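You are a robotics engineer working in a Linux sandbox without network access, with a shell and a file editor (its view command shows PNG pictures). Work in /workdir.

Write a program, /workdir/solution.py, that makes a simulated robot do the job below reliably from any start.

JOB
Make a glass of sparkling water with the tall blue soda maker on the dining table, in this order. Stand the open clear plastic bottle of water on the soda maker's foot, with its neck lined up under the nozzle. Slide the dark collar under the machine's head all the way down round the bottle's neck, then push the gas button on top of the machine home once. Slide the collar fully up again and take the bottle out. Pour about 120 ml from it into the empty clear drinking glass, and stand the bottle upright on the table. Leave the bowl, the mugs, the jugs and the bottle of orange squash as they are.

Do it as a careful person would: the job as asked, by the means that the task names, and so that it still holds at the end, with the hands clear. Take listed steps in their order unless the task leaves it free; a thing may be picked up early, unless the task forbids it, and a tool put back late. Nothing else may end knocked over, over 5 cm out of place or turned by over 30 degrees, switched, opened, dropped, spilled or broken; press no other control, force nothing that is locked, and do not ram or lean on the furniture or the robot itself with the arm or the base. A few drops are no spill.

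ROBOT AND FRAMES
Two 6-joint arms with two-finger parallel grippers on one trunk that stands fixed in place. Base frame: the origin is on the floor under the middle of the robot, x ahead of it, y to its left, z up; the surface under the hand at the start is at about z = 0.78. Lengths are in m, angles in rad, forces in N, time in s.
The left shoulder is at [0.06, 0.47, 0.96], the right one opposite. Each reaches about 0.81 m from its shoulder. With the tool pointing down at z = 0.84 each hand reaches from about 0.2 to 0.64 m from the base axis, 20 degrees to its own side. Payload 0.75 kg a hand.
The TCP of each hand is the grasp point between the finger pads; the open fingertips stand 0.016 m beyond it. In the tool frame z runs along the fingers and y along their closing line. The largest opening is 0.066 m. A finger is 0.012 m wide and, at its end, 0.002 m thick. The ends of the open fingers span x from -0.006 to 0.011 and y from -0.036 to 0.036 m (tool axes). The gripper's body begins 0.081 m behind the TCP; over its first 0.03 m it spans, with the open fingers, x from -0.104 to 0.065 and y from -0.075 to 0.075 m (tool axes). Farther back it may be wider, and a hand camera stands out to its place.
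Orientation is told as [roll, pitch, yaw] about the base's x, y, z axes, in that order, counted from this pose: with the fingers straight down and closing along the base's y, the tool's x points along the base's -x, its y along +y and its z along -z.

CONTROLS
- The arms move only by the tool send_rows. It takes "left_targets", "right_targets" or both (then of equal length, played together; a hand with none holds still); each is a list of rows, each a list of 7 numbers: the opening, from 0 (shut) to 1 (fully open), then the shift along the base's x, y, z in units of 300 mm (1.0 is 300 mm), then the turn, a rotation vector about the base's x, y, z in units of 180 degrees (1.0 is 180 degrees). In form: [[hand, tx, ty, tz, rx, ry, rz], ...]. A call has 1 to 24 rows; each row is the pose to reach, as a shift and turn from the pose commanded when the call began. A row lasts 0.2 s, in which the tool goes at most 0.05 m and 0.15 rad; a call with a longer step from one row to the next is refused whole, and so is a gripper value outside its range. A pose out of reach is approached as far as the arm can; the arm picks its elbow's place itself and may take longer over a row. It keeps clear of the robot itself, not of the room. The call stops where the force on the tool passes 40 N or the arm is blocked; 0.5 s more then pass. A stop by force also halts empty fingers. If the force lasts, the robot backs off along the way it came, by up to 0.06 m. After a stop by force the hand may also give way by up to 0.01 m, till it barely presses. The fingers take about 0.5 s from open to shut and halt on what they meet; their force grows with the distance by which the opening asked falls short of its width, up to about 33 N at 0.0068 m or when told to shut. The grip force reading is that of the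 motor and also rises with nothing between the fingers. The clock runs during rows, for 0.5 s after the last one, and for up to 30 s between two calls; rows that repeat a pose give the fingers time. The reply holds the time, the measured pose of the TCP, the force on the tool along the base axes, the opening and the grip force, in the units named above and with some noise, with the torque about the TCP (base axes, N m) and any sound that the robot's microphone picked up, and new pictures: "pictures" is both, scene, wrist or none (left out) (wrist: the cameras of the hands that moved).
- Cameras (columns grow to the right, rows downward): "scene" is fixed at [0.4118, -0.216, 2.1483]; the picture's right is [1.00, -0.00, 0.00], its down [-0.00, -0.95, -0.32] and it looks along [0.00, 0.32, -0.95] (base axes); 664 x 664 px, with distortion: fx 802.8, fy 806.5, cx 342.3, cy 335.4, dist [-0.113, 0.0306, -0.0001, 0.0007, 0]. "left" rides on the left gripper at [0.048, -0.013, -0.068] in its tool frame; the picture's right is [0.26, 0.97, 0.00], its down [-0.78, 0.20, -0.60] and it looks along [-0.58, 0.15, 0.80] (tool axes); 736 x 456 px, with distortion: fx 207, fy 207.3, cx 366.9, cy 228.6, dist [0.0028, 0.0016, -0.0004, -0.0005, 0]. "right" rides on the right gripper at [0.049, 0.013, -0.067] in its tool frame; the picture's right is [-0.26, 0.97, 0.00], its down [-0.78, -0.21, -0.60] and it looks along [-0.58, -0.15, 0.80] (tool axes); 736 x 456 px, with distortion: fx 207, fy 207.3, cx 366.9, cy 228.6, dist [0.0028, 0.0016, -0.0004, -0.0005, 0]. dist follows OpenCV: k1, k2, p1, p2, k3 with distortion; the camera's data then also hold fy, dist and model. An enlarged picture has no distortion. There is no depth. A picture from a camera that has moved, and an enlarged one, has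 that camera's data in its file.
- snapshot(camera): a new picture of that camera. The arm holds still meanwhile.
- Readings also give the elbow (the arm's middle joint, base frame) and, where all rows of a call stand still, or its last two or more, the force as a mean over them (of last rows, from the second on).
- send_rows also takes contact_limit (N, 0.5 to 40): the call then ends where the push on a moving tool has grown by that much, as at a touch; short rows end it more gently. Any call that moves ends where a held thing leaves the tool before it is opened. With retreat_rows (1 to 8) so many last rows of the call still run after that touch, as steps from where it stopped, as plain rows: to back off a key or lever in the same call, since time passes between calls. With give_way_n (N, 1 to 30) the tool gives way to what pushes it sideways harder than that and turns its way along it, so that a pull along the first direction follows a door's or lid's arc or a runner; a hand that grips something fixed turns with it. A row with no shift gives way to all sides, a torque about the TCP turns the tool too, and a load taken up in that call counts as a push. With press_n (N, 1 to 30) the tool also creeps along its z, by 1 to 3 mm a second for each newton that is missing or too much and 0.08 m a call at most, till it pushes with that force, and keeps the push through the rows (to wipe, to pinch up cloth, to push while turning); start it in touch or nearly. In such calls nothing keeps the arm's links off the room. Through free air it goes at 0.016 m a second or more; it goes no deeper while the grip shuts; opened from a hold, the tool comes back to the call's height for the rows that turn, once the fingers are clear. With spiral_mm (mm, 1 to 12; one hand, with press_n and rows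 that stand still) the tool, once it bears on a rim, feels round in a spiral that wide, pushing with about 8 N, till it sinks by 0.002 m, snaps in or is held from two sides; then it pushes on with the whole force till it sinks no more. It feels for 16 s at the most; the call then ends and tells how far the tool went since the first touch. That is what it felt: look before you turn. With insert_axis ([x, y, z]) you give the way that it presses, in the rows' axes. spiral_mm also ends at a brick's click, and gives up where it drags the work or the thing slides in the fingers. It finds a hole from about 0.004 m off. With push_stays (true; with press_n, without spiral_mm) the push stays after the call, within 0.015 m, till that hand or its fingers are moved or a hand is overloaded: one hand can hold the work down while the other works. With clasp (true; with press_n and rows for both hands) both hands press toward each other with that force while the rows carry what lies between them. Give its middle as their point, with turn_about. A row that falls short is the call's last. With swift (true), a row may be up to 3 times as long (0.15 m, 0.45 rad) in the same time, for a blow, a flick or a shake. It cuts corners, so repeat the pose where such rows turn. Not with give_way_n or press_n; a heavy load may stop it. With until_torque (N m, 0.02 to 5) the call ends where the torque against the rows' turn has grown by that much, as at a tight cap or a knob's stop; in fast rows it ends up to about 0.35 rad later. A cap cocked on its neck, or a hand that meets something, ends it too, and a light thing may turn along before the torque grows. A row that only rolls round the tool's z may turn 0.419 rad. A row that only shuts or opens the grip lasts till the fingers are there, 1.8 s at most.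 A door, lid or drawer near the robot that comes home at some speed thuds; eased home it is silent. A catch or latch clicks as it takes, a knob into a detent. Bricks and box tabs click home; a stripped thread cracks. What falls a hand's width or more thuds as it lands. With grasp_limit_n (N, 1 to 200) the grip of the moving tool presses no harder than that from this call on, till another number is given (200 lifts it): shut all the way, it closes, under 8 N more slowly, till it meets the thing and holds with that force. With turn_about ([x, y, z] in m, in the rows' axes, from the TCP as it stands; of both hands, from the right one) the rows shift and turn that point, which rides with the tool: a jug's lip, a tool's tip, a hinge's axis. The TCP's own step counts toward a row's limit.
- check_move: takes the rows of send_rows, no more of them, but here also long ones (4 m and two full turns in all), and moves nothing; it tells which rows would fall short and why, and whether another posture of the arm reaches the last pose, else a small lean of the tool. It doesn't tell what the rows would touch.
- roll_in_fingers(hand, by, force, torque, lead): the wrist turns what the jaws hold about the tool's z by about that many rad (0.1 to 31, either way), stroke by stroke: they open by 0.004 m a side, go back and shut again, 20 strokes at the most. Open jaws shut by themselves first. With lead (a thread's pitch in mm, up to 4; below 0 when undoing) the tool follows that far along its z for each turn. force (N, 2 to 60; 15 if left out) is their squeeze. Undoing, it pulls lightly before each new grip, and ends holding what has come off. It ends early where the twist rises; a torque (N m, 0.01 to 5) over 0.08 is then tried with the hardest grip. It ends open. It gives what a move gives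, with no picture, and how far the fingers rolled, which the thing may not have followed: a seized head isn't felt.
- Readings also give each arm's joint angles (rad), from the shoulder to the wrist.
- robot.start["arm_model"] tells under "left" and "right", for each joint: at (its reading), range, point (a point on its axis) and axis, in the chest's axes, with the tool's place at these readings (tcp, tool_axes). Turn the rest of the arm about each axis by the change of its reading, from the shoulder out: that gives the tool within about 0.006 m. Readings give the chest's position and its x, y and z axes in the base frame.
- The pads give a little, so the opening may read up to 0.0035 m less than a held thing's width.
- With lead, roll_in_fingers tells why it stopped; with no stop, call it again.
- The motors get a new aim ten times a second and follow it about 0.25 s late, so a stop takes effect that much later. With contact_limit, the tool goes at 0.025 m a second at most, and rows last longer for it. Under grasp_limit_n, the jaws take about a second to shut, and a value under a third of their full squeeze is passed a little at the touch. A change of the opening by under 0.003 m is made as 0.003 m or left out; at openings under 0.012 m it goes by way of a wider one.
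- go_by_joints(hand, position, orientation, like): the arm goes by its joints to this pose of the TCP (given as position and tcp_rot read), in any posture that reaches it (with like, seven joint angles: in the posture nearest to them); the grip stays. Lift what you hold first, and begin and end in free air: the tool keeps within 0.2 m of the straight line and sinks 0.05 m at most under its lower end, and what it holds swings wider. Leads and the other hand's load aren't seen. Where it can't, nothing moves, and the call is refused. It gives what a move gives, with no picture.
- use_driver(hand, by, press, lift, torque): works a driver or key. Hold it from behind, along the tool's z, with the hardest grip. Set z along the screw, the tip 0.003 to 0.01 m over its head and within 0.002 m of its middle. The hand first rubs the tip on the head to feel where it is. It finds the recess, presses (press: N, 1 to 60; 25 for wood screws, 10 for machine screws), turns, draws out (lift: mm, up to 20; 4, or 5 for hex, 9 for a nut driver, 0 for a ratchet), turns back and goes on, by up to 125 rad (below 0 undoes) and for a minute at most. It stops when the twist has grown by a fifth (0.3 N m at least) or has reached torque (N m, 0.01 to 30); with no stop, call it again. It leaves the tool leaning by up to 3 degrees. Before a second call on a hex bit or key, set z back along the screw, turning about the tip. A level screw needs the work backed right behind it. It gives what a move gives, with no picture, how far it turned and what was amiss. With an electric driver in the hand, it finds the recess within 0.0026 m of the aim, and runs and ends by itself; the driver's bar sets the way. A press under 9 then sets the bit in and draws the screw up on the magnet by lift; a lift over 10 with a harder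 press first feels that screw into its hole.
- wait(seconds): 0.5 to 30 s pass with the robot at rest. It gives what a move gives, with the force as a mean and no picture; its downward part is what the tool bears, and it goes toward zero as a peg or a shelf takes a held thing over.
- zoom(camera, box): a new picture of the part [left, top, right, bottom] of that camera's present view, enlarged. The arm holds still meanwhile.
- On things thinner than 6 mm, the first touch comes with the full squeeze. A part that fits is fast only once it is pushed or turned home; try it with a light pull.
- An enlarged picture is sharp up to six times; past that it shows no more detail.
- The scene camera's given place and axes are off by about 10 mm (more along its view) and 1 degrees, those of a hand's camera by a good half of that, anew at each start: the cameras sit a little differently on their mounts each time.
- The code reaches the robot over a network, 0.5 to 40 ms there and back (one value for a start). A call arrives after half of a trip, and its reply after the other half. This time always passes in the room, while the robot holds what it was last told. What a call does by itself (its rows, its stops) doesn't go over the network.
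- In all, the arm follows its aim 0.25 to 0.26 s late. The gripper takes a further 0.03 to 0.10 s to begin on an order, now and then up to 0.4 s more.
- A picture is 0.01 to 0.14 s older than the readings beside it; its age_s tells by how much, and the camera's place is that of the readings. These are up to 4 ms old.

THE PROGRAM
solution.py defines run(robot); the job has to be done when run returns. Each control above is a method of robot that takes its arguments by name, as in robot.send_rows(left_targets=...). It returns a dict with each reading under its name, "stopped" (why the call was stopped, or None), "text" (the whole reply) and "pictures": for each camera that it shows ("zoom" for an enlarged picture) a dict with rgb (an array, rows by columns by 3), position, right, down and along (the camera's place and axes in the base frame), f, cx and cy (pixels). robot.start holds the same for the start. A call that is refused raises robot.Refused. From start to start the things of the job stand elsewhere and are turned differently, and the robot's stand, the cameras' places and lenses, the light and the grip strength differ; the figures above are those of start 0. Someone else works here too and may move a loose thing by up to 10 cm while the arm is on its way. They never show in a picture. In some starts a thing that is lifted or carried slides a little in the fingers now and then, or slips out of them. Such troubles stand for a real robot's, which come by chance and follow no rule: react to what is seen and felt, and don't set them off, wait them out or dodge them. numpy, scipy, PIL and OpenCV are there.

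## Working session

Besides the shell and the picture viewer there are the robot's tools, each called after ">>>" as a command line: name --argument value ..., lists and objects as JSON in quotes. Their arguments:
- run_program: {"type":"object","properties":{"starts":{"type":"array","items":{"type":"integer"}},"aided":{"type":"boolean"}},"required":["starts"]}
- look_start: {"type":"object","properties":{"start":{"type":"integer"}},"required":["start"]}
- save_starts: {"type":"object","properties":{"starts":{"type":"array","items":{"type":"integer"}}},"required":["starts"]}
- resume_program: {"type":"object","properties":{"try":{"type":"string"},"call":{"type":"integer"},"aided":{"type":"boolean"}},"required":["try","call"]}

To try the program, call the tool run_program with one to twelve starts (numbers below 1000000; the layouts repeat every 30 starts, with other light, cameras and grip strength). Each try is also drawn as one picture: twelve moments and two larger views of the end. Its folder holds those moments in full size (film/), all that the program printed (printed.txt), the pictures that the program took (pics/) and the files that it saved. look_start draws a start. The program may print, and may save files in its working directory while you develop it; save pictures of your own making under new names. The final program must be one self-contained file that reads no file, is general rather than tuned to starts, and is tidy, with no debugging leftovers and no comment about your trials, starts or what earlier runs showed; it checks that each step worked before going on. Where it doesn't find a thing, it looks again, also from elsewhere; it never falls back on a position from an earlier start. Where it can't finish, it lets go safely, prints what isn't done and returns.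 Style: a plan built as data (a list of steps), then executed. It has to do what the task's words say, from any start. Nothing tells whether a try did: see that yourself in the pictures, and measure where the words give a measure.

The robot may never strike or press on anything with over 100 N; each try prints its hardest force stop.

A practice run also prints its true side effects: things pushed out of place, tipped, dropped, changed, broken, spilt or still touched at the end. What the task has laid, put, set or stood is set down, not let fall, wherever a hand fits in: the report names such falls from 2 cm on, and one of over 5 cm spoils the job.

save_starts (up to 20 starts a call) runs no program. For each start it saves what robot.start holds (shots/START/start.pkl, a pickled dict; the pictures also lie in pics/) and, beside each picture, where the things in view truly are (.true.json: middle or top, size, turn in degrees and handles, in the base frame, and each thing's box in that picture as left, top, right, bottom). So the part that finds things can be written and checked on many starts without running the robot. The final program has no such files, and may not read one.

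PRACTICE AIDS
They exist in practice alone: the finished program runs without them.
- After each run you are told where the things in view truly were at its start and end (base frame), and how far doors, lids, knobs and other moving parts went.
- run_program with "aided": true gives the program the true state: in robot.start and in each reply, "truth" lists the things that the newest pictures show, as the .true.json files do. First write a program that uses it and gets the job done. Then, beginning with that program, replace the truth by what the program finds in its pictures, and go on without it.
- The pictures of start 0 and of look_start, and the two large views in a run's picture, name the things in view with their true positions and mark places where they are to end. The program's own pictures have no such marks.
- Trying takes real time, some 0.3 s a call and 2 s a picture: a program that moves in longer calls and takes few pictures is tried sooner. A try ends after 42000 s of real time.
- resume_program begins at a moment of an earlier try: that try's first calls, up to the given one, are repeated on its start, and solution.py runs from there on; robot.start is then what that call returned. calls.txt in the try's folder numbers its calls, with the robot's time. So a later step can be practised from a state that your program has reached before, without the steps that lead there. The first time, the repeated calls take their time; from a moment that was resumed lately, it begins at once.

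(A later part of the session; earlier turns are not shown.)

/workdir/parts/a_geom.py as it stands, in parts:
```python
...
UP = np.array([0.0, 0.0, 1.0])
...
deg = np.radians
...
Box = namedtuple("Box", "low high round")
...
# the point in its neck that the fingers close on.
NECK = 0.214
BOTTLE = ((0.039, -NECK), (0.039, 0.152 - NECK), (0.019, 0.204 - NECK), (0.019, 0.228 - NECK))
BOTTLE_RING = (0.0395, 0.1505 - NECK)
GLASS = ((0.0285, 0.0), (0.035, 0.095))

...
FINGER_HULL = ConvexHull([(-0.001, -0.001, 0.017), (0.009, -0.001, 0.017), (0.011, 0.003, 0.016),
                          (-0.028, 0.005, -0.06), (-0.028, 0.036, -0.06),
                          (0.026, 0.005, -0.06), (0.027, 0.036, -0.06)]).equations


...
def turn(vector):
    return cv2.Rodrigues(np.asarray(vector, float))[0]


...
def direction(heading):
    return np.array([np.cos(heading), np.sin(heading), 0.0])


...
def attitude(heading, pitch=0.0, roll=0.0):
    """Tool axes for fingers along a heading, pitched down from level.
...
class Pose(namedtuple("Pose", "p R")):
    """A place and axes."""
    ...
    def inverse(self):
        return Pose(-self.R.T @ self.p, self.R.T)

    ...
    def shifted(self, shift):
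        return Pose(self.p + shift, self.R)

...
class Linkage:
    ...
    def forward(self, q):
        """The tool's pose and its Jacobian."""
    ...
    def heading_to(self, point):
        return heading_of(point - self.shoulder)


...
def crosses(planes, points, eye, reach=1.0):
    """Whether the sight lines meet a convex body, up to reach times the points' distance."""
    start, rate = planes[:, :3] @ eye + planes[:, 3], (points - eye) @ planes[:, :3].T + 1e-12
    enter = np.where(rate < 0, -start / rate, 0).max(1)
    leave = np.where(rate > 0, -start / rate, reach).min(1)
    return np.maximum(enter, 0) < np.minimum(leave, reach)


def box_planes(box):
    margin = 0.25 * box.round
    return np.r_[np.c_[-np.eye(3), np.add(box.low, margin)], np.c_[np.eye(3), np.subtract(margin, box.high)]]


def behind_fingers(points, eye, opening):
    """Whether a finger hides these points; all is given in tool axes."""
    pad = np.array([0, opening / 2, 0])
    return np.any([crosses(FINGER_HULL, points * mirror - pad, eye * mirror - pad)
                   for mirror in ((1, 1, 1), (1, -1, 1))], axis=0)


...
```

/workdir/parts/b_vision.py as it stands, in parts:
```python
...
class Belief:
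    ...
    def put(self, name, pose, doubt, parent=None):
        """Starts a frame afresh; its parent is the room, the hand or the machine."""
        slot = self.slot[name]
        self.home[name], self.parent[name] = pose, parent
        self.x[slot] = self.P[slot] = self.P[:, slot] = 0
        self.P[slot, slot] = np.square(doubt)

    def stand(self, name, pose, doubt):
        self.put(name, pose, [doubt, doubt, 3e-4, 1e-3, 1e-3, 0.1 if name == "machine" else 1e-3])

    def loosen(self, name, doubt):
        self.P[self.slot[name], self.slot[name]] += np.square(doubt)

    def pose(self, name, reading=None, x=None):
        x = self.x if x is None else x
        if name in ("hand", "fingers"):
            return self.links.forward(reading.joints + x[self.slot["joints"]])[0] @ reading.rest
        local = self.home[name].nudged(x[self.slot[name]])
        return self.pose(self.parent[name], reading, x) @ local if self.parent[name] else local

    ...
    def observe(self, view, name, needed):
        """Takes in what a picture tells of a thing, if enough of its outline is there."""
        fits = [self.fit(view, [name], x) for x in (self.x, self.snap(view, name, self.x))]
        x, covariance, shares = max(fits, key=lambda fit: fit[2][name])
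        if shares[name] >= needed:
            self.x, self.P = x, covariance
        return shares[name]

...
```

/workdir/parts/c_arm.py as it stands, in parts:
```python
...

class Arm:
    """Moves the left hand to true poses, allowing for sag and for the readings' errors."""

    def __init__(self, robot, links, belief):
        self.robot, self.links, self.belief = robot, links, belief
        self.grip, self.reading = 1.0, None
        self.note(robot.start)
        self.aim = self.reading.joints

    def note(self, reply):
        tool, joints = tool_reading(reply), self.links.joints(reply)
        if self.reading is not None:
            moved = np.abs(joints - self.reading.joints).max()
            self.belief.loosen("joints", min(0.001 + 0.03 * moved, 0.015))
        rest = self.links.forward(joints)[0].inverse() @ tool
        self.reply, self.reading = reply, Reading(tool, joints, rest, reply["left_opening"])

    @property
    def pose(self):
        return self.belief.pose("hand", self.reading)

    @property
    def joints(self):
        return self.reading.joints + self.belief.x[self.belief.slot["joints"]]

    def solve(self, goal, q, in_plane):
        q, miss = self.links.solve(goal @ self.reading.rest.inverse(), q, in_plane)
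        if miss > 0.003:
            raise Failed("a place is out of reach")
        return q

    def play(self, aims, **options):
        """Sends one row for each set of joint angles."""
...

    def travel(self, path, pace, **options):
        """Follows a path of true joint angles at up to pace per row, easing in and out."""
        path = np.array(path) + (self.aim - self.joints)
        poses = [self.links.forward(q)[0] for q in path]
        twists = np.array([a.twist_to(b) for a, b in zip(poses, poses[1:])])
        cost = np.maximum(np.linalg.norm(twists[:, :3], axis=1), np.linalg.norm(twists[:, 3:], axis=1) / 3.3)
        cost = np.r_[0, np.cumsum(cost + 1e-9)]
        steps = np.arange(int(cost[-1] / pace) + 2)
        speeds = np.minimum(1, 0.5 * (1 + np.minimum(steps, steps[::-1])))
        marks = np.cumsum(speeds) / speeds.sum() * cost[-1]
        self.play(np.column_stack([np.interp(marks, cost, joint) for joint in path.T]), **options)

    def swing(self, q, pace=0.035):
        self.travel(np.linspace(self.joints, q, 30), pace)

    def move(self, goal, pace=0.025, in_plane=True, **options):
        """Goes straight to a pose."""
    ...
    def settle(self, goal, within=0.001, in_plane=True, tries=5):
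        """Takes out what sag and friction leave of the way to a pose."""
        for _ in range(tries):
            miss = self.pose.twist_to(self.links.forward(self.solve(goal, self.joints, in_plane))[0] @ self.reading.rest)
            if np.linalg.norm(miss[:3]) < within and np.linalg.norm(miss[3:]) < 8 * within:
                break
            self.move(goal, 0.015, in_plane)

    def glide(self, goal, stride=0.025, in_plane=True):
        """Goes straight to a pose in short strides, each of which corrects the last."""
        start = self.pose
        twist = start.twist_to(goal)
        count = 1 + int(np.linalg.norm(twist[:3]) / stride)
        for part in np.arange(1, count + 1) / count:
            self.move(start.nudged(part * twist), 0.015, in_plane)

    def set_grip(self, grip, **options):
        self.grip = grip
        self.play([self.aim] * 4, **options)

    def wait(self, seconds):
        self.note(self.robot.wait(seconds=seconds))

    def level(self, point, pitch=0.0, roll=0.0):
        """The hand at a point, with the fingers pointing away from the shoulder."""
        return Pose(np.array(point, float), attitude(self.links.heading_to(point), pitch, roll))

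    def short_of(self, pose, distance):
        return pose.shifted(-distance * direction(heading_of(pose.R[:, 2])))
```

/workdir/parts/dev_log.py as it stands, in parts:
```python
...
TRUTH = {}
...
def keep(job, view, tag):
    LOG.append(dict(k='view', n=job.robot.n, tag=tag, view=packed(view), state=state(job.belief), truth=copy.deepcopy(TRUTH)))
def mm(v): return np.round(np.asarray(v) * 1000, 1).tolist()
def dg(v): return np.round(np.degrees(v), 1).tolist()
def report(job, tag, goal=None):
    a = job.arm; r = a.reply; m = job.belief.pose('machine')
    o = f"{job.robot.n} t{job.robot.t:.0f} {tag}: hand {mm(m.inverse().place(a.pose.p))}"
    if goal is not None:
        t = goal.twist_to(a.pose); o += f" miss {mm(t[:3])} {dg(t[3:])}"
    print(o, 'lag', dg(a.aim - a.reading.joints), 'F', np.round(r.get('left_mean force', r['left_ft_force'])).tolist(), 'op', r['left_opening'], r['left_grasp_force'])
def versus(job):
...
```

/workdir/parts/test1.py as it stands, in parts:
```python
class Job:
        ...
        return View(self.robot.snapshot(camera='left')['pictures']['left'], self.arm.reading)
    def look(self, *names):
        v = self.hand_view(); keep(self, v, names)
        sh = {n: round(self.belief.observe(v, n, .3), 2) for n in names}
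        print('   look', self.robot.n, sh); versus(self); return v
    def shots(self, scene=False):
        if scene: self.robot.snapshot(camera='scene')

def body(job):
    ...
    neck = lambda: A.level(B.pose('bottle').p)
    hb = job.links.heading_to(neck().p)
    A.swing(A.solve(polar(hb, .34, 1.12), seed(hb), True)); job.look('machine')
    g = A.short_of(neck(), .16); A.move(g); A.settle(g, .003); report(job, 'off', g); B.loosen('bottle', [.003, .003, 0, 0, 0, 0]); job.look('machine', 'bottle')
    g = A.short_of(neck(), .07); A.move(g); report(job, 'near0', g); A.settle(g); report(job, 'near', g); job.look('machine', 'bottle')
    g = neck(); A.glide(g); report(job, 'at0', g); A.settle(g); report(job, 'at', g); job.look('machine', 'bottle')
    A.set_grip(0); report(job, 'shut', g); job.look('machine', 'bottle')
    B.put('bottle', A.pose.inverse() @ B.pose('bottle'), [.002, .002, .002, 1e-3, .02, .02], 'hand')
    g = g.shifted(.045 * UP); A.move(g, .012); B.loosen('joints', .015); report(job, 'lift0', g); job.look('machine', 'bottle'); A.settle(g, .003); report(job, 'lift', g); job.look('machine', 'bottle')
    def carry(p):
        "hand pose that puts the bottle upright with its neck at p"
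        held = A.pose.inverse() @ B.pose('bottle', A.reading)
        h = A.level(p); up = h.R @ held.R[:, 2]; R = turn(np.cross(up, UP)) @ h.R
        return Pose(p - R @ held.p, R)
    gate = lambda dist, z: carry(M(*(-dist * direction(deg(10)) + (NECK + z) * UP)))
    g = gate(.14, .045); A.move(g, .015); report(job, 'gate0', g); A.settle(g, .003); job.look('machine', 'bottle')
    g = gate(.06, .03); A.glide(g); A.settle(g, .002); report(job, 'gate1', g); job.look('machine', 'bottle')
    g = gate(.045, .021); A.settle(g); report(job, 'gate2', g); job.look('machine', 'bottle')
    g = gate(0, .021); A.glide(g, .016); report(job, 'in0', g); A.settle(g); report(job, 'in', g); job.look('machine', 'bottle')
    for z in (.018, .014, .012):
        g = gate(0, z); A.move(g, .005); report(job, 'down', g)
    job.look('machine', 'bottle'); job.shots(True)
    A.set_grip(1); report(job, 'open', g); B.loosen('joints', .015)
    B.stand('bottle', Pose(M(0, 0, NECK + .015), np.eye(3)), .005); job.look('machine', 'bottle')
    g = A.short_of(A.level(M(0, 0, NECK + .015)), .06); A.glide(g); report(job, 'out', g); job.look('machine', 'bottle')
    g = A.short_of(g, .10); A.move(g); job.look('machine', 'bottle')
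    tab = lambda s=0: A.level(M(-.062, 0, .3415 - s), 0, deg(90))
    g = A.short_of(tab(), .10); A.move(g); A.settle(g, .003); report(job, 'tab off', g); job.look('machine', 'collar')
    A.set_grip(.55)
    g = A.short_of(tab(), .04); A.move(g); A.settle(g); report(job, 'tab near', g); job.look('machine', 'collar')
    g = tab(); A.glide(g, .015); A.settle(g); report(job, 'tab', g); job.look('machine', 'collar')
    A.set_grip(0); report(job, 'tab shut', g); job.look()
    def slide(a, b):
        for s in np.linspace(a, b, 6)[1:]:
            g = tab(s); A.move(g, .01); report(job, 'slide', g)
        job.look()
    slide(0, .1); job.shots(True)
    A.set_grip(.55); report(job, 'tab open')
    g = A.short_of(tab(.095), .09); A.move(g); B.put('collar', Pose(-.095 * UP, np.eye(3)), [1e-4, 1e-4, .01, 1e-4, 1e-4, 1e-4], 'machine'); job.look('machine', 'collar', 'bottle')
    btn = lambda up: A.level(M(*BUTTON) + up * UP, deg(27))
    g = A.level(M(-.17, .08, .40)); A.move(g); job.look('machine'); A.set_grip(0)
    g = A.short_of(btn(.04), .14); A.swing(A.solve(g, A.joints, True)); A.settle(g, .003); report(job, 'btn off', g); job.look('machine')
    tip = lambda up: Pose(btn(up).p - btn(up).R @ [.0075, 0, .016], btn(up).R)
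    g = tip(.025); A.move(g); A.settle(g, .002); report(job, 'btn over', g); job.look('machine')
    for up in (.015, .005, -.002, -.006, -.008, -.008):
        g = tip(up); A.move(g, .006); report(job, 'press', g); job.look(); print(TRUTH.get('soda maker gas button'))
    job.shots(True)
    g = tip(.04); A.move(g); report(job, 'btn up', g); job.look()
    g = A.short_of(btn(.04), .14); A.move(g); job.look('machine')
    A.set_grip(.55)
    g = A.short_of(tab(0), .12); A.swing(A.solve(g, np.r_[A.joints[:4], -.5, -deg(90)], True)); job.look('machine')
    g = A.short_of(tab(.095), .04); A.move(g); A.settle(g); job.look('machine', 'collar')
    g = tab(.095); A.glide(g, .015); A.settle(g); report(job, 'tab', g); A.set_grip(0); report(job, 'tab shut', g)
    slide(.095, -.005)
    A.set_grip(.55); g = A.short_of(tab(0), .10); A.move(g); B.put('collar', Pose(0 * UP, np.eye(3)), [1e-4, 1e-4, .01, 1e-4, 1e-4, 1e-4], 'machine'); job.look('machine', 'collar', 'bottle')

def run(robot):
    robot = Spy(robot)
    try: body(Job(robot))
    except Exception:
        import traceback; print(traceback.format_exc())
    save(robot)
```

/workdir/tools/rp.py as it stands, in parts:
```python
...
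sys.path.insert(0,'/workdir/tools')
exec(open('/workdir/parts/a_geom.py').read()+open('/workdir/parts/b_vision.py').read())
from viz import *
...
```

```bash
cd /workdir; python3 - <<'E'
s=open('parts/a_geom.py').read()
s=s.replace('''NECK = 0.214
BOTTLE = ((0.039, -NECK), (0.039, 0.152 - NECK), (0.019, 0.204 - NECK), (0.019, 0.228 - NECK))
BOTTLE_RING = (0.0395, 0.1505 - NECK)
''','''NECK = 0.218
BOTTLE = ((0.039, -NECK), (0.039, 0.150 - NECK), (0.0187, 0.204 - NECK), (0.0183, 0.228 - NECK))
BOTTLE_RING = (0.039, 0.150 - NECK)
''')
s=s.replace('''                          (-0.028, 0.005, -0.06), (-0.028, 0.036, -0.06),
                          (0.026, 0.005, -0.06), (0.027, 0.036, -0.06)]).equations
''','''                          (0.022, 0.034, -0.035), (-0.036, 0.005, -0.085), (-0.036, 0.045, -0.085),
                          (0.026, 0.005, -0.085), (0.027, 0.045, -0.085)]).equations
RAIL = Box((-0.03, -0.1, -0.1), (0.0, 0.1, -0.052), 0.0)
''')
s=s.replace('''    return np.any([crosses(FINGER_HULL, points * mirror - pad, eye * mirror - pad)
                   for mirror in ((1, 1, 1), (1, -1, 1))], axis=0)
''','''    hidden = [crosses(FINGER_HULL, points * mirror - pad, eye * mirror - pad) for mirror in ((1, 1, 1), (1, -1, 1))]
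    return np.any(hidden, axis=0) | crosses(box_planes(RAIL), points, eye)
''')
s=s.replace("Whether a finger hides these points","Whether the gripper hides these points")
open('parts/a_geom.py','w').write(s)

s=open('parts/c_arm.py').read()
old=s[s.index('class Arm:'):s.index('    def note(')]
s=s.replace(old,'''class Arm:
    """Moves the left hand to true poses, allowing for friction and for the readings' errors.

    A joint trails its aim by one lag when it turns up and by another when it
    turns down. Both are learnt on the way, and taken up before each move.
    """

    SAG = np.array([0, 0.021, 0.013, 0, 0.015, 0])  # per m of lever, under the bottle

    def __init__(self, robot, links, belief):
        self.robot, self.links, self.belief = robot, links, belief
        self.grip, self.reading = 1.0, None
        self.note(robot.start)
        tool = self.reading.tool
        plumb = turn(np.cross(tool.R[:, 2], -UP)) @ tool.R
        self.aim = links.solve(Pose(tool.p, plumb), self.reading.joints)[0]
        self.lag_up = np.array([0.003, -0.002, 0.001, 0.003, 0.003, 0.003])
        self.lag_down = np.array([-0.003, -0.02, -0.012, -0.003, -0.003, -0.003])

''')
old=s[s.index('    def travel('):s.index('        poses = [self.links')]
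s=s.replace(old,'''    def travel(self, path, pace, touching=False, **options):
        """Follows a path of true joint angles at up to pace per row, easing in and out."""
        before = self.reading.joints
        path = np.array(path) + (before - self.joints)
        lag, aims = self.aim - before, [self.aim]
        spare = 0.08 * (self.lag_up - self.lag_down)
        for here, there in zip(path, path[1:]):
            lag = np.where(there - here > 0.0007, np.maximum(lag, self.lag_up - spare), lag)
            lag = np.where(there - here < -0.0007, np.minimum(lag, self.lag_down + spare), lag)
            aims += [here + lag, there + lag]
        self.play(self.paced(np.array(aims), pace), **options)
        if not touching:
            lag, moved, last = self.aim - self.reading.joints, self.reading.joints - before, path[-1] - path[-2]
            self.lag_up = np.where((moved > 0.004) & (last > 0), lag, self.lag_up)
            self.lag_down = np.where((moved < -0.004) & (last < 0), lag, self.lag_down)

    def paced(self, path, pace):
''')
s=s.replace("        self.play(np.column_stack([np.interp(marks, cost, joint) for joint in path.T]), **options)\n",'''        return np.column_stack([np.interp(marks, cost, joint) for joint in path.T])

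    def bear(self, load):
        """Allows for taking the bottle up (1) or for being rid of it (-1)."""
        sag = load * self.SAG * self.links.forward(self.reading.joints)[1][2]
        self.lag_up, self.lag_down = self.lag_up + sag, self.lag_down + sag
        self.belief.loosen("joints", 0.01)
''')
open('parts/c_arm.py','w').write(s)

s=open('parts/test1.py').read()
s=s.replace("    def look(self, *names):\n","    def look(self, *names):\n        if self.belief.parent.get('bottle') == 'hand': self.belief.loosen('bottle', [.001, .0003, .001, 0, .015, .015])\n")
s=s.replace("round(self.belief.observe(v, n, .3), 2)","round(float(self.belief.observe(v, n, .3)), 2)")
s=s.replace("print('   look', self.robot.n, sh); versus(self); return v","print('   look', self.robot.n, sh, ('held', mm(self.belief.x[self.belief.slot['bottle']][:3]), dg(self.belief.x[self.belief.slot['bottle']][4:])) if self.belief.parent.get('bottle') == 'hand' else ''); versus(self); return v")
s=s.replace("g = g.shifted(.045 * UP); A.move(g, .012); B.loosen('joints', .015);","A.bear(1); g = g.shifted(.035 * UP); A.move(g, .012);")
s=s.replace("gate(.14, .045)","gate(.14, .035)")
s=s.replace('''    for z in (.018, .014, .012):
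        g = gate(0, z); A.move(g, .005); report(job, 'down', g)''','''    g = gate(0, .017); A.move(g, .005); report(job, 'down', g); A.bear(-1)
    g = gate(0, .014); A.move(g, .005, touching=True); report(job, 'down', g)''')
s=s.replace("B.stand('bottle', Pose(M(0, 0, NECK + .015), np.eye(3)), .005)","B.put('bottle', Pose((NECK + .015) * UP, np.eye(3)), [.004, .004, 3e-4, 1e-3, 1e-3, 1e-3], 'machine')")
s=s.replace("g = tab(s); A.move(g, .01); report","g = tab(s); A.move(g, .01, touching=True); report")
s=s.replace("slide(0, .1)","slide(0, .097)").replace("slide(.095, -.005)","slide(.095, -.001)")
s=s.replace('''    for up in (.015, .005, -.002, -.006, -.008, -.008):
        g = tip(up); A.move(g, .006); report(job, 'press', g); job.look(); print(TRUTH.get('soda maker gas button'))
''','''    for up in (.015, .007, .001, -.004, -.006, -.007, -.008, -.008):
        g = tip(up); A.move(g, .006, touching=up < .005); report(job, 'press', g); done = 'click' in A.reply['text']; job.look(); print(TRUTH.get('soda maker gas button')['now'])
        if done: break
    A.wait(1); job.look()
''')
s=s.replace("g = A.short_of(tab(0), .12); A.swing(A.solve(g, np.r_[A.joints[:4], -.5, -deg(90)], True)); job.look('machine')","g = A.level(M(-.19, .08, .30)); A.swing(A.solve(g, np.r_[A.joints[:4], -.5, A.joints[5]], True)); job.look('machine')\n    A.move(A.short_of(tab(.095), .1)); job.look('machine')")
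s=s.replace("\ndef run(robot)",'''    g = A.short_of(neck(), .16); A.move(g); A.set_grip(1); job.look('machine', 'bottle')
    g = A.short_of(neck(), .07); A.move(g); A.settle(g); job.look('machine', 'bottle')
    g = neck(); A.glide(g); A.settle(g); report(job, 'at', g); job.look('machine', 'bottle')
    A.set_grip(0); report(job, 'shut', g)
    B.put('bottle', A.pose.inverse() @ B.pose('bottle'), [.002, .002, .002, 1e-3, .02, .02], 'hand')
    A.bear(1); g = gate(0, .02); A.move(g, .005); report(job, 'lift', g); A.settle(g, .002); job.look('machine', 'bottle')
    g = gate(.05, .021); A.glide(g, .016); g = gate(.14, .035); A.glide(g); report(job, 'gate', g); job.look('machine', 'bottle')
    G = B.pose('glass').p; hd = job.links.heading_to(G)
    def pour(t):
        fwd = direction(hd); left = direction(hd + np.pi / 2); G = B.pose('glass').p
        held = A.pose.inverse() @ B.pose('bottle', A.reading)
        R = attitude(hd); R = turn(np.cross(R @ held.R[:, 2], UP)) @ R; R = turn(-t * fwd) @ R
        lip = G - left * (.008 + .095 * max(0, 1 - t / deg(60))) + UP * max(.13, .228 * np.cos(t) + .023 * np.sin(t) + .03)
        p = lip - turn(-t * fwd) @ (.016 * left + (.228 - NECK) * UP)
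        return Pose(p - R @ held.p, R)
    g = pour(0); A.move(g, .015, False); report(job, 'pour0', g); job.look('machine', 'bottle')
    for t in (20, 40, 55, 65):
        g = pour(deg(t)); A.move(g, .015, False); report(job, f'tilt{t}', g); job.look('machine', 'bottle', 'glass')
    for t in (70, 74, 77, 79, 81, 82, 83, 84, 85, 86, 87):
        g = pour(deg(t)); A.move(g, .008, False); report(job, f'tilt{t}', g); job.look(); A.wait(2); job.look('bottle', 'glass'); print(TRUTH['juice glass'])
    job.shots(True)
    for t in (70, 55, 40, 20, 0):
        g = pour(deg(t)); A.move(g, .02, False); report(job, f'tilt{t}', g); job.look('machine', 'bottle')

def run(robot)''')
open('parts/test1.py','w').write(s)
s=open('parts/dev_log.py').read()
s=s.replace("LOG.append(dict(k='view', n=job.robot.n,","LOG.append(dict(k='view', n=job.robot.n, NECK=NECK,")
open('parts/dev_log.py','w').write(s)
E
cat parts/a_geom.py parts/b_vision.py parts/c_arm.py parts/dev_log.py parts/test1.py > solution.py; python3 -c "import solution"
```

```text
(no output)
```

>>> run_program --starts '[0]' --aided true

```text
start 0: the program ran to its end; ended at 254 s after 235 calls; force stops 0; side effects: soda bottle is still touched; picture: runs/009_start0/film.png
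truly, at the start (base frame, m): soda bottle middle [0.362, -0.013, 0.894], turned 2.0 degrees; soda maker's seat top [0.59, 0.2, 0.795], turned -90.0 degrees; soda maker collar middle [0.585, 0.2, 1.15], slid to 0.0006 (shut 0.0, open 0.095); soda maker gas button middle [0.61, 0.2, 1.236], slid to -0.0 (shut 0.0, open 0.004); juice glass middle [0.521, 0.448, 0.828], turned 114.0 degrees; dining table top [0.44, -0.08, 0.78], turned 90.0 degrees
truly, at the end (base frame, m): soda bottle middle [0.523, 0.329, 0.924], turned 52.0 degrees; soda maker's seat top [0.589, 0.2, 0.795], turned -90.0 degrees; soda maker collar middle [0.584, 0.2, 1.149], slid to 0.0015 (shut 0.0, open 0.095); soda maker gas button middle [0.609, 0.2, 1.236], slid to -0.0 (shut 0.0, open 0.004); juice glass middle [0.521, 0.448, 0.828], turned 114.0 degrees; dining table top [0.44, -0.08, 0.78], turned 90.0 degrees; soda maker middle [0.624, 0.2, 1.006], turned -90.0 degrees; breakfast bowl middle [0.67, 0.43, 0.81], turned 90.0 degrees; yellow dish cloth middle [0.797, 0.442, 0.781], its own corners [[0.871, 0.365, 0.781], [0.873, 0.513, 0.781], [0.726, 0.518, 0.781], [0.724, 0.37, 0.781]], 100% lying open
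truly, parts that move: soda maker collar slides from 0 (shut) to 95 (open) mm: 0.6 at the start, 0.6 to 94.3 on the way, 1.5 at the end; soda maker gas button slides from 0 (shut) to 4 (open) mm: -0 at the start, -0 to 3.6 on the way, -0 at the end
 -0.6, -0.7, 2.0, 0.6, -5.4]
232 t252 tilt20: hand [-68.5, 161.3, 247.8] miss [-0.9, 1.7, -0.2] [-0.4, -0.1, -0.1] lag [-0.1, -2.1, -1.2, -0.3, -0.2, 0.9] F [-2.0, 1.0, -17.0] op 0.0342 32.5
   look 233 {'machine': 0.75, 'bottle': 0.83} ('held', [-0.6, -0.5, -0.7], [0.3, 0.2])
      bottle true [-73.0, 128.0, 145.0] tilt 20 err [-5.0, -0.1, 2.3] est tilt 20.1; glass true [-68.0, 248.0, 48.0] tilt 0 err [1.3, 1.1, -0.4] est tilt 0.0; collar 0.0015 est 0.0004; m [9.6, 12.1] 1.2 dq [-1.8, -1.0, 0.5, 1.9, 0.2, -5.5]
234 t254 tilt0: hand [-68.8, 130.9, 249.6] miss [0.4, 0.5, 1.6] [-0.8, -0.2, 0.0] lag [0.1, -0.0, -1.2, -0.2, -1.0, 0.0] F [-11.0, 7.0, 1.0] op 0.0342 32.2
   look 235 {'machine': 0.77, 'bottle': 0.86} ('held', [-0.6, -0.3, -0.7], [0.3, 0.1])
      bottle true [-66.0, 129.0, 144.0] tilt 1 err [-3.1, 0.3, 5.2] est tilt 1.1; glass true [-68.0, 248.0, 48.0] tilt 0 err [1.3, 1.2, -0.4] est tilt 0.0; collar 0.0015 est 0.0004; m [9.6, 12.1] 1.2 dq [-1.8, -1.1, 0.2, 1.6, -0.2, -5.6]
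```

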